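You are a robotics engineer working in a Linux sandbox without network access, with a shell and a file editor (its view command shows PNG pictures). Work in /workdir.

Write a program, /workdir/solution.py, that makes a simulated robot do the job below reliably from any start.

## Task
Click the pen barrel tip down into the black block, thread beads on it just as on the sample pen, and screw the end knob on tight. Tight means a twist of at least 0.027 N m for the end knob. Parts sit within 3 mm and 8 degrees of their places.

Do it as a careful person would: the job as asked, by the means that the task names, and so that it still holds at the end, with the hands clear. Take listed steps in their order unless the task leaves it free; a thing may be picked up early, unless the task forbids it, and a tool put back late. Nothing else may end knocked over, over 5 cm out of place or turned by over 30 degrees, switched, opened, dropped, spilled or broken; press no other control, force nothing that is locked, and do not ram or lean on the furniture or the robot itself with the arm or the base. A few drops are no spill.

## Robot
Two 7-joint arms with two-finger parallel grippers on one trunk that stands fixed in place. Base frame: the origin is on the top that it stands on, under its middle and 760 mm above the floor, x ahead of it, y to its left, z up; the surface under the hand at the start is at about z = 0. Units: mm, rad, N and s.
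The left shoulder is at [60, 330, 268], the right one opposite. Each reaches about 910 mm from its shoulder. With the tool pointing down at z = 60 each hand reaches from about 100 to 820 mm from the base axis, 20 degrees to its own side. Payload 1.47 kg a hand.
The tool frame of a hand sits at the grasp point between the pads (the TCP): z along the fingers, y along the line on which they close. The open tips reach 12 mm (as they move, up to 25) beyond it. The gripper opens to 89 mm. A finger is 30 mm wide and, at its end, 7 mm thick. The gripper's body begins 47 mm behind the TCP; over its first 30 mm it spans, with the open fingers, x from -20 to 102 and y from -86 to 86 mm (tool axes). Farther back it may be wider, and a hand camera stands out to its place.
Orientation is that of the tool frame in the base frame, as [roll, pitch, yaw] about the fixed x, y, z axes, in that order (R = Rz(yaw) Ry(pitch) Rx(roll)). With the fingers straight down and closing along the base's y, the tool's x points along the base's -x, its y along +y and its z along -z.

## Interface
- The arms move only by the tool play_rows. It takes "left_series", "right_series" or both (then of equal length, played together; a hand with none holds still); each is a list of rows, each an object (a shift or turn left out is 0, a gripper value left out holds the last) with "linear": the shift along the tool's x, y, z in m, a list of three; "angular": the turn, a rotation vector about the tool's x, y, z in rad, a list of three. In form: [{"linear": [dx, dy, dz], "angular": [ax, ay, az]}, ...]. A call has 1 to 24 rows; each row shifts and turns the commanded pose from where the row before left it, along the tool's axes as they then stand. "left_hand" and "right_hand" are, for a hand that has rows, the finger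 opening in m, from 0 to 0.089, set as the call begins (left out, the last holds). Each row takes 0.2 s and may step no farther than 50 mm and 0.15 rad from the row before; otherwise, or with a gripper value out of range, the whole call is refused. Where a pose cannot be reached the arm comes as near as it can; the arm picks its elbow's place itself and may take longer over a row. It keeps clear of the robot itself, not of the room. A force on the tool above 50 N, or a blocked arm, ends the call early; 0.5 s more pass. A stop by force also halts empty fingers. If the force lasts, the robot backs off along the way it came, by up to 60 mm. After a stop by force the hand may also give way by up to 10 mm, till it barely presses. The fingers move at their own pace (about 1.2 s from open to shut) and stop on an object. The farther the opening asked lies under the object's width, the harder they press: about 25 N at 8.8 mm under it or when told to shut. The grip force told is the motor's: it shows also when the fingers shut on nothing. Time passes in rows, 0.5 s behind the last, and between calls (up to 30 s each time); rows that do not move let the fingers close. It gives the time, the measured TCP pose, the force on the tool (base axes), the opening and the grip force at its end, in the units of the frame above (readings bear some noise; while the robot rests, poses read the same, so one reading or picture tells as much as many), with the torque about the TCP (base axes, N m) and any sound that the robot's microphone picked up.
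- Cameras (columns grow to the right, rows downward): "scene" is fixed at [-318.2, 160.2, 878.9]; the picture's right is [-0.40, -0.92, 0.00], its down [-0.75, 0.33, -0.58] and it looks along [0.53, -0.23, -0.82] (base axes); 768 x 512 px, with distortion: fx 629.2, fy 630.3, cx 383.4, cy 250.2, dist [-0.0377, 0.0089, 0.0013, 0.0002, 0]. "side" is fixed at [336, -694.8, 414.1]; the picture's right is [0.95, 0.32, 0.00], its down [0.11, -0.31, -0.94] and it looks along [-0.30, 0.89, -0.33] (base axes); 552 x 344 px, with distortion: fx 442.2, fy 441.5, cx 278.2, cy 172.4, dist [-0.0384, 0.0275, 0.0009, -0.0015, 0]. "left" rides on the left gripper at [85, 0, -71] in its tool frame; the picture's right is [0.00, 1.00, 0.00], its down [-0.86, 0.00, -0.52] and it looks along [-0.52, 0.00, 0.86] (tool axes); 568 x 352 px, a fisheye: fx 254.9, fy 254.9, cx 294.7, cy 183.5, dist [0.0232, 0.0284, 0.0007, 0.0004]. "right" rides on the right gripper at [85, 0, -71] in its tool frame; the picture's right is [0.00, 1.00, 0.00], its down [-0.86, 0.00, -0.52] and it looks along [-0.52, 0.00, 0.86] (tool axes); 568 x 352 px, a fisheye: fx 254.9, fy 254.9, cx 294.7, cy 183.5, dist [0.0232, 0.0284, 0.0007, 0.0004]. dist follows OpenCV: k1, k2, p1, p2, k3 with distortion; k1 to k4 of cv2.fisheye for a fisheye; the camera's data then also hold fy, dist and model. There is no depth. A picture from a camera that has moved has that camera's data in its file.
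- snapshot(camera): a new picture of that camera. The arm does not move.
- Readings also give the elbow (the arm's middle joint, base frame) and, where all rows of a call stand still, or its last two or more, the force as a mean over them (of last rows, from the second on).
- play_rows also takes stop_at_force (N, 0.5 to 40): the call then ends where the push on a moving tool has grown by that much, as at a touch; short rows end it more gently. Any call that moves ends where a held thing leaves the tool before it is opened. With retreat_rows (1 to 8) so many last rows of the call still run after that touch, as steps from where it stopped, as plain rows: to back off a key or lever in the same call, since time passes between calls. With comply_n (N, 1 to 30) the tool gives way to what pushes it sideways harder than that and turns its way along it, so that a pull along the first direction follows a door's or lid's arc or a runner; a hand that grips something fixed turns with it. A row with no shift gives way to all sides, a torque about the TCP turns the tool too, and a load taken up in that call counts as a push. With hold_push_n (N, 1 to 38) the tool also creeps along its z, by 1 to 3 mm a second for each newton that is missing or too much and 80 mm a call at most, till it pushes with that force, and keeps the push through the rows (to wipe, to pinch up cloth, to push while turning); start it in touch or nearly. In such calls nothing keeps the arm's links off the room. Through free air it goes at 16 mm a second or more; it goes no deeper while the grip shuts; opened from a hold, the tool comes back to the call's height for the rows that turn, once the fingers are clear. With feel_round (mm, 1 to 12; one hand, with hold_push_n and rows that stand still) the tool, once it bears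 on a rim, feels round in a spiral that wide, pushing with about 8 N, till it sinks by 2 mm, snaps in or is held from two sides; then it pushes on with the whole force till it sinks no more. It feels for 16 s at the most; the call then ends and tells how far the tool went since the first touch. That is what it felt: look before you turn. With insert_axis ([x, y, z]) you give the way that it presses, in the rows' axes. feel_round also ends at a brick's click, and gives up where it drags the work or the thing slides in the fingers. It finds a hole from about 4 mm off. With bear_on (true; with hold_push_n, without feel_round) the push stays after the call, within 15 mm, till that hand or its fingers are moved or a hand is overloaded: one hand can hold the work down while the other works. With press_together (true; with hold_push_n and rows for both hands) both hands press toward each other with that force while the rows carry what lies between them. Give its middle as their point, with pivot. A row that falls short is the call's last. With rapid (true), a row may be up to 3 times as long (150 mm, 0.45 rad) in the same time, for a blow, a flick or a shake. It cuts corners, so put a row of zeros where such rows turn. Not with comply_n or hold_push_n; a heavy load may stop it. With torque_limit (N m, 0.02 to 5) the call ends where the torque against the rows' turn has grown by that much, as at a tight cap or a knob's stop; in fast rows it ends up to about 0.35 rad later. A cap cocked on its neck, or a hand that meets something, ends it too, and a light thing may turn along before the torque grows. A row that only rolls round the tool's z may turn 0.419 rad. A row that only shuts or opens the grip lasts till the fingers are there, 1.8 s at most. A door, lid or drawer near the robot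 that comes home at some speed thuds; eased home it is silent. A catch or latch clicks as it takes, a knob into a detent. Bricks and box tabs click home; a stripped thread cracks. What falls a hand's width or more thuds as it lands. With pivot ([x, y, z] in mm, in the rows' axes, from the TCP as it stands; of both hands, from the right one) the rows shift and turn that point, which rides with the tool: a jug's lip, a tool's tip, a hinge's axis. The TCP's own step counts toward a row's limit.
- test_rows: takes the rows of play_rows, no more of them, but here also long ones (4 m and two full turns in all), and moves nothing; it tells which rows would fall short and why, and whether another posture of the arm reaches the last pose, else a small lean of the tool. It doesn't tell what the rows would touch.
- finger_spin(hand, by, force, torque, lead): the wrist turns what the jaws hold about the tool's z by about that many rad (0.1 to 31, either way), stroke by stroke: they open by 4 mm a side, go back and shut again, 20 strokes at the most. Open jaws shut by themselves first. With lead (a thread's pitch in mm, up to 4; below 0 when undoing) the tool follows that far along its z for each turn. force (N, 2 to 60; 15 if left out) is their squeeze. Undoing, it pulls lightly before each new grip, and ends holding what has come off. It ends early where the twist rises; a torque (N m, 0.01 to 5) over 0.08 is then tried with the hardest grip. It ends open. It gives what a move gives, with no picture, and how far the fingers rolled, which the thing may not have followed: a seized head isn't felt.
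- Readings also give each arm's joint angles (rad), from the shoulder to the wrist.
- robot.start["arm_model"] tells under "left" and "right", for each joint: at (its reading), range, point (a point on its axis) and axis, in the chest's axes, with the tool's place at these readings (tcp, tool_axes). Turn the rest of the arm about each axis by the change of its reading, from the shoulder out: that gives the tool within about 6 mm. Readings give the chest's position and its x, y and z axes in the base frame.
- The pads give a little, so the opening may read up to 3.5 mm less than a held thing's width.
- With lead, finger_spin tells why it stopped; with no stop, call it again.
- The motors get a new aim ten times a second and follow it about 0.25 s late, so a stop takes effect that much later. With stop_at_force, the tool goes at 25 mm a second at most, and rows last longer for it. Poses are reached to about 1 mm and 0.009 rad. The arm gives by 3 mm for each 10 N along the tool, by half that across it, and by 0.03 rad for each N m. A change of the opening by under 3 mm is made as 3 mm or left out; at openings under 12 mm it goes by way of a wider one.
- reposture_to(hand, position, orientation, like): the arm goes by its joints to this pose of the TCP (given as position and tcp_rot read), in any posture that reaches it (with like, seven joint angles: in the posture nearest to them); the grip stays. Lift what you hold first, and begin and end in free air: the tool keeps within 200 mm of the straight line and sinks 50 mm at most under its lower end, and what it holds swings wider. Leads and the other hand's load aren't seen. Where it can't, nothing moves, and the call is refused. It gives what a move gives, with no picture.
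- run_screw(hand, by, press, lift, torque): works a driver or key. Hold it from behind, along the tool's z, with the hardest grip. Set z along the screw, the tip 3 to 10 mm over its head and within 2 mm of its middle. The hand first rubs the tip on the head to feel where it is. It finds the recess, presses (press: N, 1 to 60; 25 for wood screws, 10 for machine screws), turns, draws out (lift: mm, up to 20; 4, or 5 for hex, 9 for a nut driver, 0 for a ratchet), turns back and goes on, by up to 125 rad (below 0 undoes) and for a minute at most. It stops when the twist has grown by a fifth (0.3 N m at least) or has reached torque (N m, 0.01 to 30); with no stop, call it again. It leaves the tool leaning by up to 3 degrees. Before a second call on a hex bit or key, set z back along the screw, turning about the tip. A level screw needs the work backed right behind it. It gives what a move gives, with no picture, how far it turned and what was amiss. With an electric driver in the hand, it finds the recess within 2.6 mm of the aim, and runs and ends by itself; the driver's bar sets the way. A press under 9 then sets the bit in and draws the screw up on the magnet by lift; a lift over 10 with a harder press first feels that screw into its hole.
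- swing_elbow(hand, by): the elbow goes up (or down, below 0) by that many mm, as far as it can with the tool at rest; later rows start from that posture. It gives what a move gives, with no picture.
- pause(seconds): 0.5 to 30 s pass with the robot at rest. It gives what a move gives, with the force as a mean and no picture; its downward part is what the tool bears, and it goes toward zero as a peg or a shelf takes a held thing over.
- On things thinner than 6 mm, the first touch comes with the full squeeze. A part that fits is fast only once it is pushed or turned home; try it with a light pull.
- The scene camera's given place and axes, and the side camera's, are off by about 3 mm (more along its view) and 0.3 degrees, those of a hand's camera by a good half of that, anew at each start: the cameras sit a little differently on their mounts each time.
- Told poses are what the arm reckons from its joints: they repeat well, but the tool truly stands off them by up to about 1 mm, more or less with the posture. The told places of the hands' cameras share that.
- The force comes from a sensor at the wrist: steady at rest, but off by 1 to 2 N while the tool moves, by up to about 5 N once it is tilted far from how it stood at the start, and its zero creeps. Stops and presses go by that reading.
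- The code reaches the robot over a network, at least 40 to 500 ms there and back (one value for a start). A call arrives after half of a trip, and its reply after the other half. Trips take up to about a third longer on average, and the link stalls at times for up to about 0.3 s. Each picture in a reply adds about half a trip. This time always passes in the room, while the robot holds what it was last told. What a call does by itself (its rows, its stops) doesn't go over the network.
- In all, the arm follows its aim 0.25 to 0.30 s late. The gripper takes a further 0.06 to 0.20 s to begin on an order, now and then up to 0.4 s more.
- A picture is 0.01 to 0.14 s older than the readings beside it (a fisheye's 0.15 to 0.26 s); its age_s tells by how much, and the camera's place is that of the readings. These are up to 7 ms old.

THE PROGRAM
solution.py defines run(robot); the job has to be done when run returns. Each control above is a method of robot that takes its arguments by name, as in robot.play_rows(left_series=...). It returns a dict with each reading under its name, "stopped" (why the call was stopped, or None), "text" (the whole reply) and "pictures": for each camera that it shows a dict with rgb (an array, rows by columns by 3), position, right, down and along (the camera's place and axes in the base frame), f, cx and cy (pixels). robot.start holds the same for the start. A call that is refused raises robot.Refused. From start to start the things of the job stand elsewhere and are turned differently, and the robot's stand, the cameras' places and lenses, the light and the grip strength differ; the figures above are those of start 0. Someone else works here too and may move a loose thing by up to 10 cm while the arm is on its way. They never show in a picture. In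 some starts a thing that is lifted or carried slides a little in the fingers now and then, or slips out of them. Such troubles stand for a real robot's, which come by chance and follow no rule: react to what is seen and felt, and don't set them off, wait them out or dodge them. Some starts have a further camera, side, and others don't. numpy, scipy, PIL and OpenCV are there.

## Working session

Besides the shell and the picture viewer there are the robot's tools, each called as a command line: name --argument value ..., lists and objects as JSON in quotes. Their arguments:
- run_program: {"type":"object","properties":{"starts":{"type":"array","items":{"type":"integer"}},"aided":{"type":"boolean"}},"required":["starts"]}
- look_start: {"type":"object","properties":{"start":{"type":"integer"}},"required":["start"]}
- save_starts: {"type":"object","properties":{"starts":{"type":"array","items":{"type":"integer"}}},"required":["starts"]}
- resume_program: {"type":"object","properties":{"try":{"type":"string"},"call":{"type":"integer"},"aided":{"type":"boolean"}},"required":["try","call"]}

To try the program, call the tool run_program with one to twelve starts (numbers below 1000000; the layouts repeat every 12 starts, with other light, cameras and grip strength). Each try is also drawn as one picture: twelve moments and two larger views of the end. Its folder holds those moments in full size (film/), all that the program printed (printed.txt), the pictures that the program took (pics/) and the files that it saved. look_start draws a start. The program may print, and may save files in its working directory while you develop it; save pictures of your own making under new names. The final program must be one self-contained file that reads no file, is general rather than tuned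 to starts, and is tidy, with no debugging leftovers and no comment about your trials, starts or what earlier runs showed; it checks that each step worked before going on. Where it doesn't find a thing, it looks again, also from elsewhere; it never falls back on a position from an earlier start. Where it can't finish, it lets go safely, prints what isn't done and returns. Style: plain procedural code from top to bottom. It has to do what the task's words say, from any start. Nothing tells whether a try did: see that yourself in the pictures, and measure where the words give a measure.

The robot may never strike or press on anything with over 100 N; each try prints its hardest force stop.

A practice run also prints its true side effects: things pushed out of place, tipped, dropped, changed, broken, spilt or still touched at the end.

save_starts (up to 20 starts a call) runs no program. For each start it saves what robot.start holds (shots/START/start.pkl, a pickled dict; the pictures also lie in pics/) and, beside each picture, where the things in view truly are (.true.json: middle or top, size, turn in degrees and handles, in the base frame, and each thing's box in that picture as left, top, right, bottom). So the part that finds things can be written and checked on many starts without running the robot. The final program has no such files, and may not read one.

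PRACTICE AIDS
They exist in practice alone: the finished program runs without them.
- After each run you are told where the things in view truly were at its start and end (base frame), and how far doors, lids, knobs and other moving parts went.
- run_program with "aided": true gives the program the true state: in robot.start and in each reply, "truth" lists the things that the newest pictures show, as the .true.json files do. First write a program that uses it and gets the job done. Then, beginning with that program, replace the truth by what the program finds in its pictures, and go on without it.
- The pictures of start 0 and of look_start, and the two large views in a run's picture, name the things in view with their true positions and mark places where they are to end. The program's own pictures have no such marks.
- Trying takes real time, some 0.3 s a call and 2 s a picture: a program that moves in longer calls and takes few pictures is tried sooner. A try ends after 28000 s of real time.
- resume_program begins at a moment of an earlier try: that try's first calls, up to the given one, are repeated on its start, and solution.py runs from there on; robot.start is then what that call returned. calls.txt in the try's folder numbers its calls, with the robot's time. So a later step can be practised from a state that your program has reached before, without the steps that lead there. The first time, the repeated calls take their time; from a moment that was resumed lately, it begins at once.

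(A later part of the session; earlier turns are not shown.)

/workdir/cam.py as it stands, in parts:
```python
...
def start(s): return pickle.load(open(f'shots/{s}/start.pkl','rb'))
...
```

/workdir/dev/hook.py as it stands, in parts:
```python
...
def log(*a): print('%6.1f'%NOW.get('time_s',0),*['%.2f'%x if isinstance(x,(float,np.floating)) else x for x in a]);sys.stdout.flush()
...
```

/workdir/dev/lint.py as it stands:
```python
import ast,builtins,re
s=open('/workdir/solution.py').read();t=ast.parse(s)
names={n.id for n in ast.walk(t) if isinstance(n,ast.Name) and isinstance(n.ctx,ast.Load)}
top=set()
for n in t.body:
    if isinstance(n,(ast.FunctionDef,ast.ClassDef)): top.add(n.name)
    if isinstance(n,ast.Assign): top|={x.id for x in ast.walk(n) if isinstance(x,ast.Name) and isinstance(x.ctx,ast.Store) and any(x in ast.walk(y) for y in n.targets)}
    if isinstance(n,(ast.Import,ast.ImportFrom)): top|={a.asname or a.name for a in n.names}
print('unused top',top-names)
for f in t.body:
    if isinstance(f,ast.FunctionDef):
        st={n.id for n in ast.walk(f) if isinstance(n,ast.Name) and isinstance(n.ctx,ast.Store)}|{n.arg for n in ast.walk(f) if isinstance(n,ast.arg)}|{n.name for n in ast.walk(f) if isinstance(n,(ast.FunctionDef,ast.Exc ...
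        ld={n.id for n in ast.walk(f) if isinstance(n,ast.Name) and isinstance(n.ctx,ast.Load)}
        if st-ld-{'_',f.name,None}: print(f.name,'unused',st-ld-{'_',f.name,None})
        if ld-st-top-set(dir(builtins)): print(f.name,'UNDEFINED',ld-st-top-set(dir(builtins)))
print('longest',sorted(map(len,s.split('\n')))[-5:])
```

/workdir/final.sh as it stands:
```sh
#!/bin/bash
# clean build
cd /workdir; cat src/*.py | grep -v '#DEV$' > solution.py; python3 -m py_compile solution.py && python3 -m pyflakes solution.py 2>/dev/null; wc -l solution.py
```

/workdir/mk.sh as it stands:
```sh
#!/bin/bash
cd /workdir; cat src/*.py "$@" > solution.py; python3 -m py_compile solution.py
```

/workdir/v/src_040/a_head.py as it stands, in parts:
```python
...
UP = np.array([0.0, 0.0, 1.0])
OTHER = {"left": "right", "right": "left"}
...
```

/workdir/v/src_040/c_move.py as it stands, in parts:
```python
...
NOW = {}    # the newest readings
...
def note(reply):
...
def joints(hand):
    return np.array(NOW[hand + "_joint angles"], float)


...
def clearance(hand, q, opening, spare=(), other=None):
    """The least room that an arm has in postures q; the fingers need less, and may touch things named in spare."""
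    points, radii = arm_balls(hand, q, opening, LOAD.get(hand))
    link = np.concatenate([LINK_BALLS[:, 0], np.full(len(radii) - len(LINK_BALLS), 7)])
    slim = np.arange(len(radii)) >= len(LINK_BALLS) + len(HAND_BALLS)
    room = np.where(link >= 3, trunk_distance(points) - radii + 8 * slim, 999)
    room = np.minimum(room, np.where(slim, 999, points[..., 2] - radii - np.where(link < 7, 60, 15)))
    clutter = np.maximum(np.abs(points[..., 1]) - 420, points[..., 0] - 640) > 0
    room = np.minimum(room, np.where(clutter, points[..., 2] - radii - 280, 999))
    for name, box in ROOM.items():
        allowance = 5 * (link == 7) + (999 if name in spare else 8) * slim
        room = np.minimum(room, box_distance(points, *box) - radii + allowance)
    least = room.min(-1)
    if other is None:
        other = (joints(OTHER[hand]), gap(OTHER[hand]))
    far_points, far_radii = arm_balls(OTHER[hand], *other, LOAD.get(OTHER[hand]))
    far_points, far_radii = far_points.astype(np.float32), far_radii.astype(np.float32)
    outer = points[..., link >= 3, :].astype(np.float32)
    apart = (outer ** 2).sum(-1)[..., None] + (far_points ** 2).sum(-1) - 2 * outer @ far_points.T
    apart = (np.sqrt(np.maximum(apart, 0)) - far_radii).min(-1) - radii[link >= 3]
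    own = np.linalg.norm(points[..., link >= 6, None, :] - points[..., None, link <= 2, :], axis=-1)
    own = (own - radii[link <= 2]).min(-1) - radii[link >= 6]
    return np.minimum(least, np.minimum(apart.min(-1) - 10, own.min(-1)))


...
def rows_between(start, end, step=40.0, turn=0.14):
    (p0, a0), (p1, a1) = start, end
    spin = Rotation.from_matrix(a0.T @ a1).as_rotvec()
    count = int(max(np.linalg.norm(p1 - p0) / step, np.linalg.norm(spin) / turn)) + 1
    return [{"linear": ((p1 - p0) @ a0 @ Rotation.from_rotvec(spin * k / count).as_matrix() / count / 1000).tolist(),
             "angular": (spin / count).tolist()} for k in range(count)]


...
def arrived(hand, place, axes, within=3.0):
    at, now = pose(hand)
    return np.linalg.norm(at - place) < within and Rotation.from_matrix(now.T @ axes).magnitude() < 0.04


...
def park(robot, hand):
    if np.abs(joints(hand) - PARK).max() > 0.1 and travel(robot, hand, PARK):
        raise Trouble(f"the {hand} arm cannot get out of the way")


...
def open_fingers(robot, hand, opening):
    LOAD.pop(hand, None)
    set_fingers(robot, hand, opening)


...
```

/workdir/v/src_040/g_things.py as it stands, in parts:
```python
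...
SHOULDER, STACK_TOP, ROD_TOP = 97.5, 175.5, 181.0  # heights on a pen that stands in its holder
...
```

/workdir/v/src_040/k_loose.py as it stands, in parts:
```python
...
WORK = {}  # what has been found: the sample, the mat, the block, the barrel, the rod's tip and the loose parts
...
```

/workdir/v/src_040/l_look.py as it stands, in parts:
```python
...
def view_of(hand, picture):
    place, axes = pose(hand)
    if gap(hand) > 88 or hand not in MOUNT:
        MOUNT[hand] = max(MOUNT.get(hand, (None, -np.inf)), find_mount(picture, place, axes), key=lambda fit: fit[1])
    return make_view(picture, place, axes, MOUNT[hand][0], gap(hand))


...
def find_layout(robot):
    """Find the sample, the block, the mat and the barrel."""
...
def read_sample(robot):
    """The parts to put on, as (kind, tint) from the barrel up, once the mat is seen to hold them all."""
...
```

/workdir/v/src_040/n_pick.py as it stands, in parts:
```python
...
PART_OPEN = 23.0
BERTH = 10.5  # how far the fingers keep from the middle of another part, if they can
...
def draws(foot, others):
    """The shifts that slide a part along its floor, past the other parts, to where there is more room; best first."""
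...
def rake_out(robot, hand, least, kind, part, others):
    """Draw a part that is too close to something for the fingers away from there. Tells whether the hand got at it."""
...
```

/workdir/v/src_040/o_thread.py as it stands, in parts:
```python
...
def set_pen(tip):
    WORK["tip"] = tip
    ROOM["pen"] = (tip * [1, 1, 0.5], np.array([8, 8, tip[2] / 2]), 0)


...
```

View /workdir/runs/040_start1002/film.png

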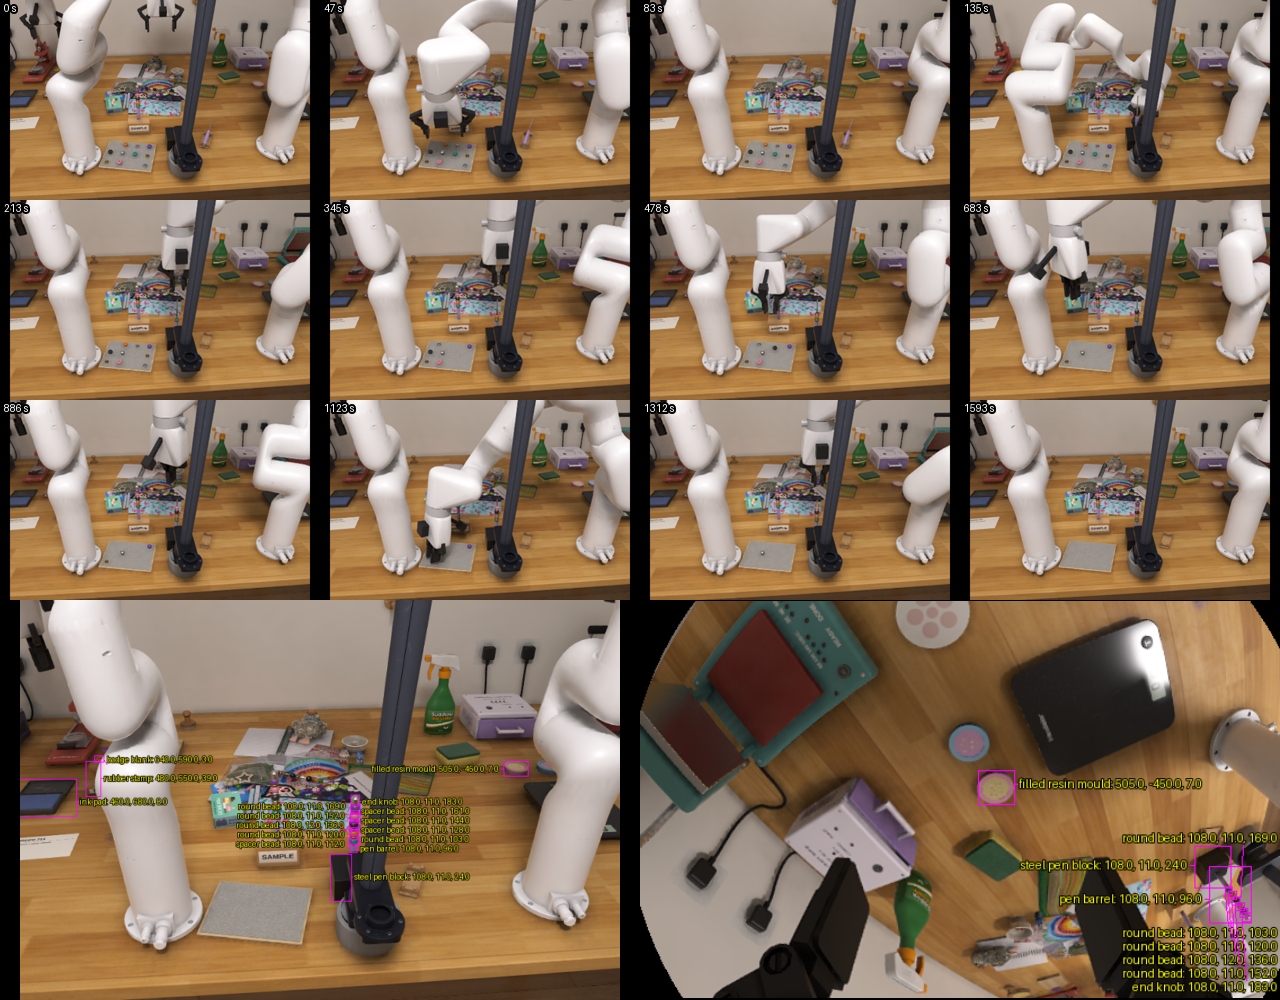

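```bash
cd /workdir; for d in runs/040*; do echo "${d##*start} snaps $(grep -c snapshot $d/calls.txt) spins $(grep -c finger_spin $d/calls.txt) pics $(ls $d/pics/*.png | wc -l)"; done; ls runs/040_start1002/pics | head -8; head -c 600 runs/040_start1002/pics/$(ls runs/040_start1002/pics | grep json | tail -1)
```

```text
1000 snaps 50 spins 8 pics 54
1001 snaps 67 spins 8 pics 71
1002 snaps 97 spins 8 pics 101
1003 snaps 50 spins 8 pics 54
1004 snaps 56 spins 8 pics 60
1005 snaps 43 spins 8 pics 47
1006 snaps 53 spins 8 pics 57
1007 snaps 54 spins 8 pics 58
1008 snaps 65 spins 8 pics 69
1009 snaps 69 spins 8 pics 73
1010 snaps 50 spins 8 pics 54
1011 snaps 50 spins 8 pics 54
000_left.json
000_left.png
000_right.json
000_right.png
000_scene.json
000_scene.png
000_side.json
000_side.png
{"position": [280.3, -19.4, 187.3], "right": [-0.1739, -0.9847, -0.0022], "down": [0.0497, -0.0109, 0.9987], "along": [-0.9835, 0.1736, 0.0508], "f": 254.9, "cx": 294.7, "cy": 183.5, "fy": 254.9, "dist": [0.0232, 0.0284, 0.0007, 0.0004], "model": "fisheye", "age_s": 0.173}
```

```bash
cd /workdir && grep -E ' fetch | raked | put \[| rake |drift' runs/039_start246/log.txt | sed 's/np.float32//; s/array//' | cut -c1-130 | sed -n '1,60p'; grep -n 'log(' src/n_pick.py | cut -c1-160
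```

```text
 152.2 fetch round [ 54.61 154.89   6.  ] ((2.6656806), ([0., 0., 1.])) attempt 0
 184.0 fetch spacer [ 46.5  113.68   6.  ] ((3.6305234), ([0., 0., 1.])) attempt 0
 214.0 fetch round [105.06 187.46   6.  ] ((3.4769404), ([0., 0., 1.])) attempt 0
 245.1 fetch spacer [ 96.94 146.56   6.  ] ((1.6318603), ([0., 0., 1.])) attempt 0
 275.7 fetch round [ 71.28 237.11   6.  ] ((2.3365679), ([0., 0., 1.])) attempt 0
 275.7 rake right [ 71.28 237.11   6.  ] [ 16.   -27.71   0.  ]
 297.8 raked [ 15.17 -25.46  -0.12] [-2.   0.7  4.5] None
 305.4 drift 0.05 room 46 for 48 view_from [ 2.03 -0.05 -0.61  2.36  0.22  0.68 -1.  ]
 339.9 fetch round [ 85.06 211.69   6.  ] ((1.5349668), ([0., 0., 1.])) attempt 1
 367.0 put [ 94.76 161.91   9.12] True
 420.5 drift 0.08 room 48 for 47 view_from [ 0.91  0.34  0.66  2.13 -0.17  0.68  2.36]
 431.3 fetch round [ 83.93 156.11   6.  ] ((1.7216969), ([0., 0., 1.])) attempt 2
 463.3 fetch spacer [  3.38 121.36   6.  ] ((2.131945), ([0., 0., 1.])) attempt 0
 501.6 fetch round [ 20.38 204.11   6.  ] ((2.5691984), ([0., 0., 1.])) attempt 0
 534.6 fetch spacer [ 28.72 245.44   6.  ] ((2.936226), ([0., 0., 1.])) attempt 0
 534.6 rake right [ 28.72 245.44   6.  ] [ -8.28 -30.91   0.  ]
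 562.0 raked [ 0.07 -0.04 -0.12] [-1.3 -0.1  3.4] None
 564.9 drift 0.09 room 45 for 45 rake_out [ 1.89 -0.1  -0.52  2.14  0.65  0.83  0.2 ]
 585.2 fetch spacer [ 29.12 245.89   6.  ] ((3.3269413), ([0., 0., 1.])) attempt 1
 585.2 rake right [ 29.12 245.89   6.  ] [ -8.28 -30.91   0.  ]
 618.6 raked [0.77 0.12 0.18] [-1.  -1.3  3.8] None
 621.5 drift 0.09 room 45 for 44 rake_out [ 1.8  -0.1  -0.44  2.14  0.66  0.84  0.18]
 633.0 drift 0.05 room 39 for 40 view_from [ 2.11  0.24 -0.6   1.95  0.28  1.06  1.02]
 644.3 fetch spacer [ 28.5  246.83   6.  ] ((2.9807415), ([0., 0., 1.])) attempt 2
 644.3 rake right [ 28.5  246.83   6.  ] [ -8.28 -30.91   0.  ]
 678.0 raked [ 0.09 -0.22  0.58] [-1.   0.1  0.2] None
 680.9 drift 0.09 room 43 for 43 rake_out [ 1.8  -0.09 -0.43  2.13  0.66  0.84  0.19]
 692.3 drift 0.05 room 32 for 33 view_from [ 2.12  0.22 -0.61  1.98  0.29  1.01  1.36]
 704.0 fetch spacer [ 28.39 246.16   6.  ] ((2.9906952), ([0., 0., 1.])) attempt 3
 704.0 rake right [ 28.39 246.16   6.  ] [ -5.18 -19.32   0.  ]
 736.3 raked [ -5.09 -17.9   -0.02] [0.3 0.7 4.7] None
 778.6 fetch spacer [ 25.03 230.29   6.  ] ((2.7951381), ([0., 0., 1.])) attempt 4
 805.7 drift 0.06 room 37 for 38 grip_part [ 1.55 -0.07  0.14  2.07 -0.15  0.83 -2.67]
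 809.1 put [ 95.81 156.54  11.13] True
 823.7 drift 0.10 room 31 for 30 view_from [ 0.64  0.24  0.76  2.04  0.07  0.93 -1.64]
 873.6 drift 0.06 room 36 for 36 view_from [1.48 0.28 0.06 2.12 0.05 0.63 2.73]
 876.7 fetch spacer [ 82.61 156.58   6.  ] ((2.9494116), ([0., 0., 1.])) attempt 5
 909.0 fetch round [ 87.52 104.71   6.  ] ((3.08447), ([0., 0., 1.])) attempt 0
 914.4 drift 0.08 room 31 for 31 come_near [ 2.21  0.1  -0.71  2.35  0.1   0.72 -0.67]
 950.4 fetch knob [ 62.   195.39   6.  ] ((0.9589303), ([0., 0., 1.])) attempt 0
78:        log('no floor', pose(hand)[0] - place, NOW["stopped"])  #DEV
90:    log('near', kind, foot_of(seen, kind) - foot, np.array([f[1] for f in seen['fits'].values()]), seen['tint'].round(), 'misfit', misfit(wanted, seen), true
99:            log('grip', gap(hand), 'floor', floor, 'now', pose(hand)[0][2] - place[2], force(hand))  #DEV
118:        log('put', way[2][0] + way[2][1] @ [0, 0, TIP], holds(hand))  #DEV
156:        log('carry out', hand, grip, 'put lean', lean, foot, part["fits"][kind][2])  #DEV
205:        log('rake', hand, foot, by)  #DEV
215:                log('raked', pose(hand)[0] - place, force(hand), NOW["stopped"])  #DEV
253:        log('no handling', part["foot"], berth)  #DEV
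278:            log('closer', foot, part and (part["fits"][kind], misfit(wanted, part), part["closed"], true_near(part["fits"][kind][0])))  #DEV
282:        log('fetch', kind, foot_of(part, kind), part["fits"][kind][1:], 'attempt', attempt)  #DEV
```

```bash
cd /workdir && sed -n 172,222p src/n_pick.py; cat > dev/s7.py <<'EOF'
real_play = play
def play(robot, hand, rows, opening=None, **more):
    out = real_play(robot, hand, rows, opening, **more)
    if 'hold_push_n' in more or out or 'short' in NOW.get('text', ''):
        log('reply', len(rows), joints(hand), NOW['text'][:420].replace('\n', ' / '))
    return out
def trial(robot):
    note(robot.start)
    for hand in OTHER:
        view_of(hand, robot.start["pictures"][hand])
    find_layout(robot)
    wanted = read_sample(robot)
    set_pen(WORK["block"][0] * [1, 1, 0] + ROD_TOP * UP)
    open_fingers(robot, "right", PART_OPEN)
    part = min(WORK["parts"], key=lambda p: np.linalg.norm(p["foot"][:2] - [29, 245]))
    keep = [p for p in WORK["parts"] if min(np.linalg.norm(p["foot"][:2] - a) for a in ([63, 196], [89, 105])) < 9]
    others = [(p["foot"], BERTH) for p in keep]
    log('draws', np.array(draws(part["foot"], others)[:8])[:, :2].round().tolist())
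    log('rake', rake_out(robot, "right", 17, "spacer", part, others))
    park(robot, "right")
EOF
./mk.sh dev/hook.py dev/s7.py
```

```text
def draws(foot, others):
    """The shifts that slide a part along its floor, past the other parts, to where there is more room; best first."""
    found = []
    for by in [length * heading(toward) for length in (32, 20) for toward in AROUND]:
        path = foot + np.outer([0.3, 0.6, 1], by)
        level = (floor_under(path[-1] + circle(11, UP, 8)[0]) == foot[2]).all() and (floor_under(path) == foot[2]).all()
        free = not any(count_near(other, path, 2 * radius) for other, radius in others)
        if level and free and openness(foot + by) > openness(foot) + 6:
            found.append(by)
    return sorted(found, key=lambda by: -openness(foot + by))


def rake_ways(top, floor, by, others):
    """Ways that set the shut fingers, leaning over sideways, with one edge on the top of a part and draw it along."""
    ways = []
    for toward in AROUND:
        out = heading(toward)
        roll = Rotation.from_rotvec(np.radians(36) * heading(toward + 90)).as_matrix()
        for axes in (roll @ tool_axes(toward + 90), roll @ tool_axes(toward - 90)):
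            place = top + 1.5 * out - 7 * roll @ out - (TIP - 2.5) * axes[:, 2]
            if all(fingers_fit(place + part * by, axes, floor, others, [0]) for part in (0, 0.5, 1)):
                ways.append([(place + way, axes) for way in (250 * UP + 70 * out, 25 * UP + 20 * out, 0, by)])
    return ways


def rake_out(robot, hand, least, kind, part, others):
    """Draw a part that is too close to something for the fingers away from there. Tells whether the hand got at it."""
    foot = foot_of(part, kind)
    for by in draws(foot, others)[:8]:
        ways = rake_ways(foot + 2 * rest_height(kind, part["fits"][kind][2]) * UP, foot[2], by, others)
        if best_score(hand, ways, underfoot(foot), 0) < least:
            continue
        log('rake', hand, foot, by)  #DEV
        park(robot, OTHER[hand])
        set_fingers(robot, hand, 0)
        way = go(robot, hand, ways, underfoot(foot), least - 4, tested=True)
        if way:
            place, axes = way[2]
            if come_near(robot, hand, way) and not settle(robot, hand, place + 5 * UP, axes, stop_at_force=8):
                touch_down(robot, hand, 8, 3)
                rows = [{}] * 4 + rows_between(way[2], way[3], step=2)
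                play(robot, hand, rows, hold_push_n=4, insert_axis=(-UP @ axes).tolist())
                log('raked', pose(hand)[0] - place, force(hand), NOW["stopped"])  #DEV
                disturb(foot)
            shift(robot, hand, way[1][0] - place)
            move(robot, hand, *way[0])
            return True
    return False
```

run_program --starts '[246,1002]' --aided true

```text
start 246: the program ran to its end; ended at 70 s after 50 calls; force stops 0; side effects: none; picture: runs/041_start246/film.png
truly, at the start (base frame, mm): steel pen block middle [108.0, 11.0, 24.0], turned -89.0 degrees; round bead middle [55.0, 155.0, 12.0], turned -101.0 degrees; spacer bead middle [29.0, 245.0, 9.0], turned -101.0 degrees; round bead middle [105.0, 187.0, 12.0], turned -101.0 degrees; spacer bead middle [4.0, 122.0, 9.0], turned -101.0 degrees; round bead middle [71.0, 237.0, 12.0], turned -101.0 degrees; spacer bead middle [97.0, 146.0, 9.0], turned -101.0 degrees; round bead middle [21.0, 204.0, 12.0], turned -101.0 degrees; spacer bead middle [47.0, 113.0, 9.0], turned -101.0 degrees; round bead middle [89.0, 105.0, 12.0], turned -101.0 degrees; pen barrel middle [142.0, -113.0, 20.0], turned 155.0 degrees; end knob middle [63.0, 196.0, 13.0], turned -101.0 degrees; beaded pen middle [481.0, 70.0, 13.0], turned -108.0 degrees; gem painting kit middle [417.0, 11.0, 10.0], turned -90.0 degrees; satin pouch middle [461.0, 30.0, 2.0], turned -90.0 degrees; rubber stamp middle [480.0, 550.0, 39.0], turned -80.0 degrees
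truly, at the end (base frame, mm): steel pen block middle [108.0, 11.0, 24.0], turned -89.0 degrees; round bead middle [55.0, 155.0, 12.0], turned -101.0 degrees; spacer bead middle [29.0, 245.0, 9.0], turned -101.0 degrees; round bead middle [105.0, 187.0, 12.0], turned -101.0 degrees; spacer bead middle [4.0, 122.0, 9.0], turned -101.0 degrees; round bead middle [71.0, 237.0, 12.0], turned -101.0 degrees; spacer bead middle [97.0, 146.0, 9.0], turned -101.0 degrees; round bead middle [21.0, 204.0, 12.0], turned -101.0 degrees; spacer bead middle [47.0, 113.0, 9.0], turned -101.0 degrees; round bead middle [89.0, 105.0, 12.0], turned -101.0 degrees; pen barrel middle [142.0, -113.0, 20.0], turned 155.0 degrees; end knob middle [63.0, 196.0, 13.0], turned -101.0 degrees; rubber stamp middle [480.0, 550.0, 39.0], turned -80.0 degrees; ink pad middle [460.0, 680.0, 8.0], turned -90.0 degrees; filled resin mould middle [505.0, -450.0, 7.0], turned -90.0 degrees; postal scale middle [310.0, -510.0, 9.0], turned -90.0 degrees
truly, parts that move: flamingo pencil pouch flap turns from 0 (shut) to 40 (open) degrees: -0 at the start, -0 to -0 on the way, -0 at the end; flamingo pencil pouch zip slider slides from 0 (shut) to 209 (open) mm: 0 at the start, 0 to 0 on the way, 0 at the end; badge press lever turns from -80 (shut) to 6 (open) degrees: -80 at the start, -80 to -80 on the way, -80 at the end

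start 1002: the program ran to its end; ended at 77 s after 52 calls; force stops 0; side effects: none; picture: runs/041_start1002/film.png
truly, at the start (base frame, mm): steel pen block middle [108.0, 11.0, 24.0], turned -89.0 degrees; round bead middle [55.0, 155.0, 12.0], turned -101.0 degrees; spacer bead middle [29.0, 245.0, 9.0], turned -101.0 degrees; round bead middle [105.0, 187.0, 12.0], turned -101.0 degrees; spacer bead middle [4.0, 122.0, 9.0], turned -101.0 degrees; round bead middle [71.0, 237.0, 12.0], turned -101.0 degrees; spacer bead middle [97.0, 146.0, 9.0], turned -101.0 degrees; round bead middle [21.0, 204.0, 12.0], turned -101.0 degrees; spacer bead middle [47.0, 113.0, 9.0], turned -101.0 degrees; round bead middle [89.0, 105.0, 12.0], turned -101.0 degrees; pen barrel middle [142.0, -113.0, 20.0], turned 155.0 degrees; end knob middle [63.0, 196.0, 13.0], turned -101.0 degrees; rubber stamp middle [480.0, 550.0, 39.0], turned -80.0 degrees; sample pen middle [202.0, 140.0, 100.0], turned -90.0 degrees; flamingo pencil pouch flap middle [340.0, 72.0, 13.0], turned to -0.0 degrees (shut 0.0, open 40.0); gem painting kit middle [417.0, 11.0, 10.0], turned -90.0 degrees
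truly, at the end (base frame, mm): steel pen block middle [108.0, 11.0, 24.0], turned -89.0 degrees; round bead middle [55.0, 155.0, 12.0], turned -101.0 degrees; spacer bead middle [29.0, 245.0, 9.0], turned -101.0 degrees; round bead middle [105.0, 187.0, 12.0], turned -101.0 degrees; spacer bead middle [4.0, 122.0, 9.0], turned -101.0 degrees; round bead middle [71.0, 237.0, 12.0], turned -101.0 degrees; spacer bead middle [97.0, 146.0, 9.0], turned -101.0 degrees; round bead middle [21.0, 204.0, 12.0], turned -101.0 degrees; spacer bead middle [47.0, 113.0, 9.0], turned -101.0 degrees; round bead middle [89.0, 105.0, 12.0], turned -101.0 degrees; pen barrel middle [142.0, -113.0, 20.0], turned 155.0 degrees; end knob middle [63.0, 196.0, 13.0], turned -101.0 degrees; rubber stamp middle [480.0, 550.0, 39.0], turned -80.0 degrees; ink pad middle [460.0, 680.0, 8.0], turned -90.0 degrees; filled resin mould middle [505.0, -450.0, 7.0], turned -90.0 degrees; badge blank middle [640.0, 590.0, 3.0], turned -90.0 degrees
truly, parts that move: flamingo pencil pouch flap turns from 0 (shut) to 40 (open) degrees: -0 at the start, -0 to -0 on the way, -0 at the end; flamingo pencil pouch zip slider slides from 0 (shut) to 209 (open) mm: 0 at the start, 0 to 0 on the way, 0 at the end; badge press lever turns from -80 (shut) to 6 (open) degrees: -80 at the start, -80 to -80 on the way, -80 at the end
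```

```bash
cd /workdir && for d in runs/041*; do grep -v '  want\|  extra\| shot \| go [a-z]* score' $d/log.txt | tail -4 | cut -c1-400; done; awk '$1>534 && $1<563' runs/039_start246/log.txt | cut -c1-150; awk '$2>534 && $2<566' runs/039_start246/calls.txt
```

```text
  39.3 sample r79,-30,0 s79,16,68 r80,42,64 s83,3,5 r70,5,10 s82,3,4 r81,45,9 s79,14,67 r74,43,-38 k82,3,10
  64.4 mat [ 59.   176.     6.    78.75] 4.25
  68.2 draws [[-8.0, -31.0], [-0.0, -32.0], [8.0, -31.0], [16.0, -28.0], [-5.0, -19.0], [-10.0, -17.0], [-0.0, -20.0], [23.0, -23.0]]
  68.2 rake False
  34.2 sample r78,-32,11 s79,23,74 r81,48,70 s83,5,21 r70,8,22 s82,7,19 r81,49,23 s79,24,73 r75,43,-22 k82,3,10
  57.0 mat [ 59.   175.5    6.    78.75] 4.17
  60.9 draws [[-8.0, -31.0], [-0.0, -32.0], [8.0, -31.0], [16.0, -28.0], [-5.0, -19.0], [-10.0, -17.0], [-0.0, -20.0], [23.0, -23.0]]
  60.9 rake False
 534.6 fetch spacer [ 28.72 245.44   6.  ] (np.float32(2.936226), array([0., 0., 1.])) attempt 0
 534.6 rake right [ 28.72 245.44   6.  ] [ -8.28 -30.91   0.  ]
 551.6 go right score 15 az 45
 551.6 tight 14.79 5
 562.0 raked [ 0.07 -0.04 -0.12] [-1.3 -0.1  3.4] None
384 534.6 s play_rows
385 548.9 s play_rows
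386 551.6 s reposture_to
387 551.8 s test_rows
388 553.6 s play_rows
389 556.1 s play_rows
390 557.9 s play_rows
391 558.8 s play_rows
392 560.5 s play_rows
393 562.0 s play_rows
394 563.0 s play_rows
395 564.9 s play_rows
```

```bash
cd /workdir && sed -i 's/rake_out(robot, "right", 17,/rake_out(robot, "right", 9,/' dev/s7.py && ./mk.sh dev/hook.py dev/s7.py
```

```text
(no output)
```

run_program --starts '[246]' --aided true

```text
start 246: the program ran to its end; ended at 89 s after 63 calls; force stops 0; side effects: none; picture: runs/042_start246/film.png
truly, at the start (base frame, mm): steel pen block middle [108.0, 11.0, 24.0], turned -89.0 degrees; round bead middle [55.0, 155.0, 12.0], turned -101.0 degrees; spacer bead middle [29.0, 245.0, 9.0], turned -101.0 degrees; round bead middle [105.0, 187.0, 12.0], turned -101.0 degrees; spacer bead middle [4.0, 122.0, 9.0], turned -101.0 degrees; round bead middle [71.0, 237.0, 12.0], turned -101.0 degrees; spacer bead middle [97.0, 146.0, 9.0], turned -101.0 degrees; round bead middle [21.0, 204.0, 12.0], turned -101.0 degrees; spacer bead middle [47.0, 113.0, 9.0], turned -101.0 degrees; round bead middle [89.0, 105.0, 12.0], turned -101.0 degrees; pen barrel middle [142.0, -113.0, 20.0], turned 155.0 degrees; end knob middle [63.0, 196.0, 13.0], turned -101.0 degrees; beaded pen middle [481.0, 70.0, 13.0], turned -108.0 degrees; gem painting kit middle [417.0, 11.0, 10.0], turned -90.0 degrees; satin pouch middle [461.0, 30.0, 2.0], turned -90.0 degrees; rubber stamp middle [480.0, 550.0, 39.0], turned -80.0 degrees
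truly, at the end (base frame, mm): steel pen block middle [108.0, 11.0, 24.0], turned -89.0 degrees; round bead middle [55.0, 155.0, 12.0], turned -101.0 degrees; spacer bead middle [29.0, 245.0, 9.0], turned -101.0 degrees; round bead middle [105.0, 187.0, 12.0], turned -101.0 degrees; spacer bead middle [4.0, 122.0, 9.0], turned -101.0 degrees; round bead middle [71.0, 237.0, 12.0], turned -101.0 degrees; spacer bead middle [97.0, 146.0, 9.0], turned -101.0 degrees; round bead middle [21.0, 204.0, 12.0], turned -101.0 degrees; spacer bead middle [47.0, 113.0, 9.0], turned -101.0 degrees; round bead middle [89.0, 105.0, 12.0], turned -101.0 degrees; pen barrel middle [142.0, -113.0, 20.0], turned 155.0 degrees; end knob middle [63.0, 196.0, 13.0], turned -101.0 degrees; rubber stamp middle [480.0, 550.0, 39.0], turned -80.0 degrees; ink pad middle [460.0, 680.0, 8.0], turned -90.0 degrees; filled resin mould middle [505.0, -450.0, 7.0], turned -90.0 degrees; badge blank middle [640.0, 590.0, 3.0], turned -90.0 degrees
truly, parts that move: flamingo pencil pouch flap turns from 0 (shut) to 40 (open) degrees: -0 at the start, -0 to -0 on the way, -0 at the end; flamingo pencil pouch zip slider slides from 0 (shut) to 209 (open) mm: 0 at the start, 0 to 0 on the way, 0 at the end; badge press lever turns from -80 (shut) to 6 (open) degrees: -80 at the start, -80 to -80 on the way, -80 at the end
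```

```bash
cd /workdir && grep -v '  want\|  extra\| shot ' runs/042_start246/log.txt | tail -8 | cut -c1-600
```

```text
  62.3 draws [[-8.0, -31.0], [-0.0, -32.0], [8.0, -31.0], [16.0, -28.0], [-5.0, -19.0], [-10.0, -17.0], [-0.0, -20.0], [23.0, -23.0]]
  62.3 rake right [ 29.1  245.64   6.  ] [ -8.28 -30.91   0.  ]
  69.4 go right score 15 az 45
  69.4 tight 15.04 5
  79.5 reply 21 [ 1.85  0.53 -0.34  2.06  1.46  0.59 -0.47] time_s: 79.5 / left_position: [471.4, 600.5, 323.6] / left_tcp_rot: [-3.134, 0.082, 2.072] / left_force: [-0.3, -0.3, 0.2] / left_moment: [0.05, -0.03, 0.0] / left_finger_gap: 88.7 / left_finger_force: 0.0 / left_joint angles: [-1.576, 0.103, 1.009, 1.698, -0.005, 1.4, 1.503] / left_elbow: [103.8, 387.9, 557.0] / right_position: [35.0, 239.1, 33.9] / right_tcp_rot: [-2.518, 0.009, 0.784] / right_force: [-0.7, 0.7, 1.6] / right_moment: [0.0,
  79.5 raked [-0.51 -0.13  0.08] [-0.7  0.7  1.6] None
  82.2 drift 0.09 room 45 for 45 rake_out [ 1.8  -0.1  -0.44  2.14  0.66  0.84  0.18]
  82.2 rake True
```

```bash
cd /workdir && python3 - <<'EOF'
t=open('dev/s7.py').read()
t=t.replace("""NOW['text'][:420].replace('\\n', ' / '))""","""' / '.join(l for l in NOW['text'].split('\\n') if not l.startswith(('left_','right_','chest','time_s','truth')))[:700])
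    if 'hold_push_n' in more:
        log('test', robot.test_rows(right_series=rows[4:])['text'][:500])""")
open('dev/s7.py','w').write(t)
EOF
./mk.sh dev/hook.py dev/s7.py; head -8 dev/s7.py
```

```text
real_play = play
def play(robot, hand, rows, opening=None, **more):
    out = real_play(robot, hand, rows, opening, **more)
    if 'hold_push_n' in more or out or 'short' in NOW.get('text', ''):
        log('reply', len(rows), joints(hand), ' / '.join(l for l in NOW['text'].split('\n') if not l.startswith(('left_','right_','chest','time_s','truth')))[:700])
    if 'hold_push_n' in more:
        log('test', robot.test_rows(right_series=rows[4:])['text'][:500])
    return out
```

run_program --starts '[246]' --aided true

```text
start 246: the program ran to its end; ended at 87 s after 64 calls; force stops 0; side effects: none; picture: runs/043_start246/film.png
truly, at the start (base frame, mm): steel pen block middle [108.0, 11.0, 24.0], turned -89.0 degrees; round bead middle [55.0, 155.0, 12.0], turned -101.0 degrees; spacer bead middle [29.0, 245.0, 9.0], turned -101.0 degrees; round bead middle [105.0, 187.0, 12.0], turned -101.0 degrees; spacer bead middle [4.0, 122.0, 9.0], turned -101.0 degrees; round bead middle [71.0, 237.0, 12.0], turned -101.0 degrees; spacer bead middle [97.0, 146.0, 9.0], turned -101.0 degrees; round bead middle [21.0, 204.0, 12.0], turned -101.0 degrees; spacer bead middle [47.0, 113.0, 9.0], turned -101.0 degrees; round bead middle [89.0, 105.0, 12.0], turned -101.0 degrees; pen barrel middle [142.0, -113.0, 20.0], turned 155.0 degrees; end knob middle [63.0, 196.0, 13.0], turned -101.0 degrees; beaded pen middle [481.0, 70.0, 13.0], turned -108.0 degrees; gem painting kit middle [417.0, 11.0, 10.0], turned -90.0 degrees; satin pouch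 middle [461.0, 30.0, 2.0], turned -90.0 degrees; rubber stamp middle [480.0, 550.0, 39.0], turned -80.0 degrees
truly, at the end (base frame, mm): steel pen block middle [108.0, 11.0, 24.0], turned -89.0 degrees; round bead middle [55.0, 155.0, 12.0], turned -101.0 degrees; spacer bead middle [29.0, 245.0, 9.0], turned -101.0 degrees; round bead middle [105.0, 187.0, 12.0], turned -101.0 degrees; spacer bead middle [4.0, 122.0, 9.0], turned -101.0 degrees; round bead middle [95.0, 220.0, 12.0], turned -111.0 degrees; spacer bead middle [97.0, 146.0, 9.0], turned -101.0 degrees; round bead middle [21.0, 204.0, 12.0], turned -101.0 degrees; spacer bead middle [47.0, 113.0, 9.0], turned -101.0 degrees; round bead middle [89.0, 105.0, 12.0], turned -101.0 degrees; pen barrel middle [142.0, -113.0, 20.0], turned 155.0 degrees; end knob middle [63.0, 196.0, 13.0], turned -101.0 degrees; rubber stamp middle [480.0, 550.0, 39.0], turned -80.0 degrees; ink pad middle [460.0, 680.0, 8.0], turned -90.0 degrees; filled resin mould middle [505.0, -450.0, 7.0], turned -90.0 degrees; badge blank middle [640.0, 590.0, 3.0], turned -90.0 degrees
truly, parts that move: flamingo pencil pouch flap turns from 0 (shut) to 40 (open) degrees: -0 at the start, -0 to -0 on the way, -0 at the end; flamingo pencil pouch zip slider slides from 0 (shut) to 209 (open) mm: 0 at the start, 0 to 0 on the way, 0 at the end; badge press lever turns from -80 (shut) to 6 (open) degrees: -80 at the start, -80 to -80 on the way, -80 at the end
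```

```bash
cd /workdir && grep -v '  want\|  extra\| shot ' runs/043_start246/log.txt | tail -6 | cut -c1-900
```

```text
  66.9 tight 15.03 5
  76.9 reply 21 [ 1.85  0.53 -0.34  2.06  1.47  0.59 -0.48] right hand out of reach, approached as far as the arm can: row 1 (row 1: the arm would meet the robot's body; short by 0.0 mm and 0.0 rad) / right joints allow a turn about the tool's z of: [0.0, 0.0]
  76.9 test every row is in reach
  76.9 raked [0.79 0.35 0.08] [-1.   0.3  2.6] None
  80.0 drift 0.09 room 45 for 45 rake_out [ 1.8  -0.1  -0.44  2.13  0.65  0.84  0.19]
  80.0 rake True
```

```bash
cd /workdir && python3 - <<'EOF'
f='src/n_pick.py'
t=open(f).read()
a='''                rows = [{}] * 4 + rows_between(way[2], way[3], step=2)
                play(robot, hand, rows, hold_push_n=4, insert_axis=(-UP @ axes).tolist())
'''
b='''                rows = rows_between(way[2], way[3], step=2)
                for pressing in ([{}] * 4, []):  # close to the robot's body, a still row ends the call
                    if arrived(hand, place, axes, within=6):
                        play(robot, hand, pressing + rows, hold_push_n=4, insert_axis=(-UP @ axes).tolist())
'''
assert t.count(a)==1
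open(f,'w').write(t.replace(a,b))
EOF
./mk.sh dev/hook.py dev/s7.py
```

```text
(no output)
```

run_program --starts '[246,1002]' --aided true

```text
start 246: the program ran to its end; ended at 92 s after 64 calls; force stops 0; side effects: none; picture: runs/044_start246/film.png
truly, at the start (base frame, mm): steel pen block middle [108.0, 11.0, 24.0], turned -89.0 degrees; round bead middle [55.0, 155.0, 12.0], turned -101.0 degrees; spacer bead middle [29.0, 245.0, 9.0], turned -101.0 degrees; round bead middle [105.0, 187.0, 12.0], turned -101.0 degrees; spacer bead middle [4.0, 122.0, 9.0], turned -101.0 degrees; round bead middle [71.0, 237.0, 12.0], turned -101.0 degrees; spacer bead middle [97.0, 146.0, 9.0], turned -101.0 degrees; round bead middle [21.0, 204.0, 12.0], turned -101.0 degrees; spacer bead middle [47.0, 113.0, 9.0], turned -101.0 degrees; round bead middle [89.0, 105.0, 12.0], turned -101.0 degrees; pen barrel middle [142.0, -113.0, 20.0], turned 155.0 degrees; end knob middle [63.0, 196.0, 13.0], turned -101.0 degrees; beaded pen middle [481.0, 70.0, 13.0], turned -108.0 degrees; gem painting kit middle [417.0, 11.0, 10.0], turned -90.0 degrees; satin pouch middle [461.0, 30.0, 2.0], turned -90.0 degrees; rubber stamp middle [480.0, 550.0, 39.0], turned -80.0 degrees
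truly, at the end (base frame, mm): steel pen block middle [108.0, 11.0, 24.0], turned -89.0 degrees; round bead middle [55.0, 155.0, 12.0], turned -101.0 degrees; spacer bead middle [25.0, 227.0, 9.0], turned -104.0 degrees; round bead middle [105.0, 187.0, 12.0], turned -101.0 degrees; spacer bead middle [4.0, 122.0, 9.0], turned -101.0 degrees; round bead middle [71.0, 237.0, 12.0], turned -101.0 degrees; spacer bead middle [97.0, 146.0, 9.0], turned -101.0 degrees; round bead middle [21.0, 194.0, 12.0], turned -105.0 degrees; spacer bead middle [47.0, 113.0, 9.0], turned -101.0 degrees; round bead middle [89.0, 105.0, 12.0], turned -101.0 degrees; pen barrel middle [142.0, -113.0, 20.0], turned 155.0 degrees; end knob middle [63.0, 196.0, 13.0], turned -101.0 degrees; rubber stamp middle [480.0, 550.0, 39.0], turned -80.0 degrees; ink pad middle [460.0, 680.0, 8.0], turned -90.0 degrees; filled resin mould middle [505.0, -450.0, 7.0], turned -90.0 degrees; badge blank middle [640.0, 590.0, 3.0], turned -90.0 degrees
truly, parts that move: flamingo pencil pouch flap turns from 0 (shut) to 40 (open) degrees: -0 at the start, -0 to -0 on the way, -0 at the end; flamingo pencil pouch zip slider slides from 0 (shut) to 209 (open) mm: 0 at the start, 0 to 0 on the way, 0 at the end; badge press lever turns from -80 (shut) to 6 (open) degrees: -80 at the start, -80 to -80 on the way, -80 at the end

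start 1002: the program ran to its end; ended at 101 s after 68 calls; force stops 0; side effects: none; picture: runs/044_start1002/film.png
truly, at the start (base frame, mm): steel pen block middle [108.0, 11.0, 24.0], turned -89.0 degrees; round bead middle [55.0, 155.0, 12.0], turned -101.0 degrees; spacer bead middle [29.0, 245.0, 9.0], turned -101.0 degrees; round bead middle [105.0, 187.0, 12.0], turned -101.0 degrees; spacer bead middle [4.0, 122.0, 9.0], turned -101.0 degrees; round bead middle [71.0, 237.0, 12.0], turned -101.0 degrees; spacer bead middle [97.0, 146.0, 9.0], turned -101.0 degrees; round bead middle [21.0, 204.0, 12.0], turned -101.0 degrees; spacer bead middle [47.0, 113.0, 9.0], turned -101.0 degrees; round bead middle [89.0, 105.0, 12.0], turned -101.0 degrees; pen barrel middle [142.0, -113.0, 20.0], turned 155.0 degrees; end knob middle [63.0, 196.0, 13.0], turned -101.0 degrees; rubber stamp middle [480.0, 550.0, 39.0], turned -80.0 degrees; sample pen middle [202.0, 140.0, 100.0], turned -90.0 degrees; flamingo pencil pouch flap middle [340.0, 72.0, 13.0], turned to -0.0 degrees (shut 0.0, open 40.0); gem painting kit middle [417.0, 11.0, 10.0], turned -90.0 degrees
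truly, at the end (base frame, mm): steel pen block middle [108.0, 11.0, 24.0], turned -89.0 degrees; round bead middle [55.0, 155.0, 12.0], turned -101.0 degrees; spacer bead middle [24.0, 221.0, 9.0], turned -102.0 degrees; round bead middle [105.0, 187.0, 12.0], turned -101.0 degrees; spacer bead middle [4.0, 122.0, 9.0], turned -101.0 degrees; round bead middle [71.0, 237.0, 12.0], turned -101.0 degrees; spacer bead middle [97.0, 146.0, 9.0], turned -101.0 degrees; round bead middle [21.0, 194.0, 12.0], turned -110.0 degrees; spacer bead middle [46.0, 113.0, 9.0], turned -101.0 degrees; round bead middle [89.0, 105.0, 12.0], turned -101.0 degrees; pen barrel middle [142.0, -113.0, 20.0], turned 155.0 degrees; end knob middle [63.0, 196.0, 13.0], turned -101.0 degrees; rubber stamp middle [480.0, 550.0, 39.0], turned -80.0 degrees; ink pad middle [460.0, 680.0, 8.0], turned -90.0 degrees; filled resin mould middle [505.0, -450.0, 7.0], turned -90.0 degrees; postal scale middle [310.0, -510.0, 9.0], turned -90.0 degrees
truly, parts that move: flamingo pencil pouch flap turns from 0 (shut) to 40 (open) degrees: -0 at the start, -0 to -0 on the way, -0 at the end; flamingo pencil pouch zip slider slides from 0 (shut) to 209 (open) mm: 0 at the start, 0 to 0 on the way, 0 at the end; badge press lever turns from -80 (shut) to 6 (open) degrees: -80 at the start, -80 to -80 on the way, -80 at the end
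```

```bash
cd /workdir && for d in runs/044*; do grep -v '  want\|  extra\| shot \| test ' $d/log.txt | tail -7 | cut -c1-260; done
```

```text
  75.3 tight 14.19 5
  85.0 reply 7 [ 1.87  0.54 -0.36  2.05  1.47  0.6  -0.48] right joints allow a turn about the tool's z of: [0.0, 0.0] / stopped in row 7 (right hand): the force on the tool changed by as much as was asked; the commanded pose now lies on the row's line, as far
  86.0 reply 21 [ 1.87  0.54 -0.36  2.05  1.47  0.6  -0.48] right hand out of reach, approached as far as the arm can: row 1 (row 1: the arm would meet the robot's body; short by 0.0 mm and 0.0 rad) / right joints allow a turn about the tool's z of: [0.0, 0.0]
  90.5 reply 17 [ 1.87  0.46 -0.34  2.17  1.52  0.56 -0.55] right joints allow a turn about the tool's z of: [3.491, -0.524]
  90.5 raked [ -6.18 -31.5   -0.02] [1.8 1.5 3.3] None
  93.9 drift 0.09 room 46 for 47 rake_out [ 1.79 -0.09 -0.43  2.13  0.66  0.84  0.19]
  93.9 rake True
  61.0 rake right [ 29.12 245.4    6.  ] [ -8.28 -30.91   0.  ]
  67.8 go right score 15 az 45
  67.8 tight 15.26 5
  76.7 reply 7 [ 1.84  0.53 -0.33  2.06  1.47  0.59 -0.48] right joints allow a turn about the tool's z of: [0.0, 0.0] / stopped in row 6 (right hand): the force on the tool changed by as much as was asked; the commanded pose now lies on the row's line, as far
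  81.9 reply 21 [ 2.14  0.53 -0.64  2.17  1.62  0.69 -0.56] right joints allow a turn about the tool's z of: [3.491, -0.524]
  81.9 raked [ -7.43 -31.39  -0.72] [-0.1  0.   2.7] None
  85.0 rake True
```

```bash
cd /workdir && for d in runs/037* runs/039*; do echo -n "${d##*start}(L$(( ${d##*start} % 12 ))):$(grep -o 'attempt [0-9]*' $d/log.txt | awk '$2>0{printf "%s",$2}') "; done; echo; grep -h 'no handling\|no floor\|jam\|block far' runs/037*/log.txt runs/039*/log.txt | cut -c1-120 | head -20; grep -h ' raked ' runs/037*/log.txt runs/039*/log.txt | cut -c1-70
```

```text
216(L0):1211 217(L1):1212341 218(L2):1 219(L3):1 220(L4):1 221(L5):1 222(L6):12121 223(L7):1 224(L8):1 225(L9):1 226(L10):1 227(L11):1 240(L0):11212 241(L1):1212 242(L2):11 243(L3):1 244(L4):11 245(L5):1 246(L6):1212345 247(L7):1 248(L8):1234 249(L9): 250(L10):1 251(L11):1 
 139.0 jam 19.94 [ 0.2  2.2 15.7]
 293.6 raked [  5.15 -19.13   0.28] [0.4 0.  4.1] None
 333.0 raked [ 22.02 -23.58  -0.12] [-1.4  0.2  3.6] None
 706.8 raked [  9.03 -31.22  -5.22] [ 0.1 -0.5  3.2] None
 236.4 raked [ 15.52 -27.29  -0.12] [-0.9  2.   4. ] None
 405.1 raked [ 15.   -24.91  -0.42] [0.1 1.8 4.1] None
 375.3 raked [ 15.45 -25.88  -0.12] [-0.2  2.1  3.6] None
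 638.4 raked [ -8.6  -32.74  -3.42] [0.  1.3 0. ] None
 402.5 raked [ 21.86 -23.29   0.08] [-1.   0.3  3.6] None
 789.7 raked [  9.21 -32.26  -1.32] [0.3 0.  0. ] None
 297.8 raked [ 15.17 -25.46  -0.12] [-2.   0.7  4.5] None
 562.0 raked [ 0.07 -0.04 -0.12] [-1.3 -0.1  3.4] None
 618.6 raked [0.77 0.12 0.18] [-1.  -1.3  3.8] None
 678.0 raked [ 0.09 -0.22  0.58] [-1.   0.1  0.2] None
 736.3 raked [ -5.09 -17.9   -0.02] [0.3 0.7 4.7] None
 504.1 raked [-14.26 -26.53  -0.02] [0.5 0.6 4.5] None
```

```bash
cd /workdir && ./final.sh && python3 dev/lint.py && cp -r src v/src_045 && cp solution.py v/solution_045.py && diff v/solution_040.py solution.py; md5sum solution.py
```

```text
1813 solution.py
unused top set()
longest [119, 120, 120, 120, 120]
1508,1509c1508,1511
<                 rows = [{}] * 4 + rows_between(way[2], way[3], step=2)
<                 play(robot, hand, rows, hold_push_n=4, insert_axis=(-UP @ axes).tolist())
---
>                 rows = rows_between(way[2], way[3], step=2)
>                 for pressing in ([{}] * 4, []):  # close to the robot's body, a still row ends the call
>                     if arrived(hand, place, axes, within=6):
>                         play(robot, hand, pressing + rows, hold_push_n=4, insert_axis=(-UP @ axes).tolist())
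e3a026621605fd88519c3a91fd87bc95  solution.py
```

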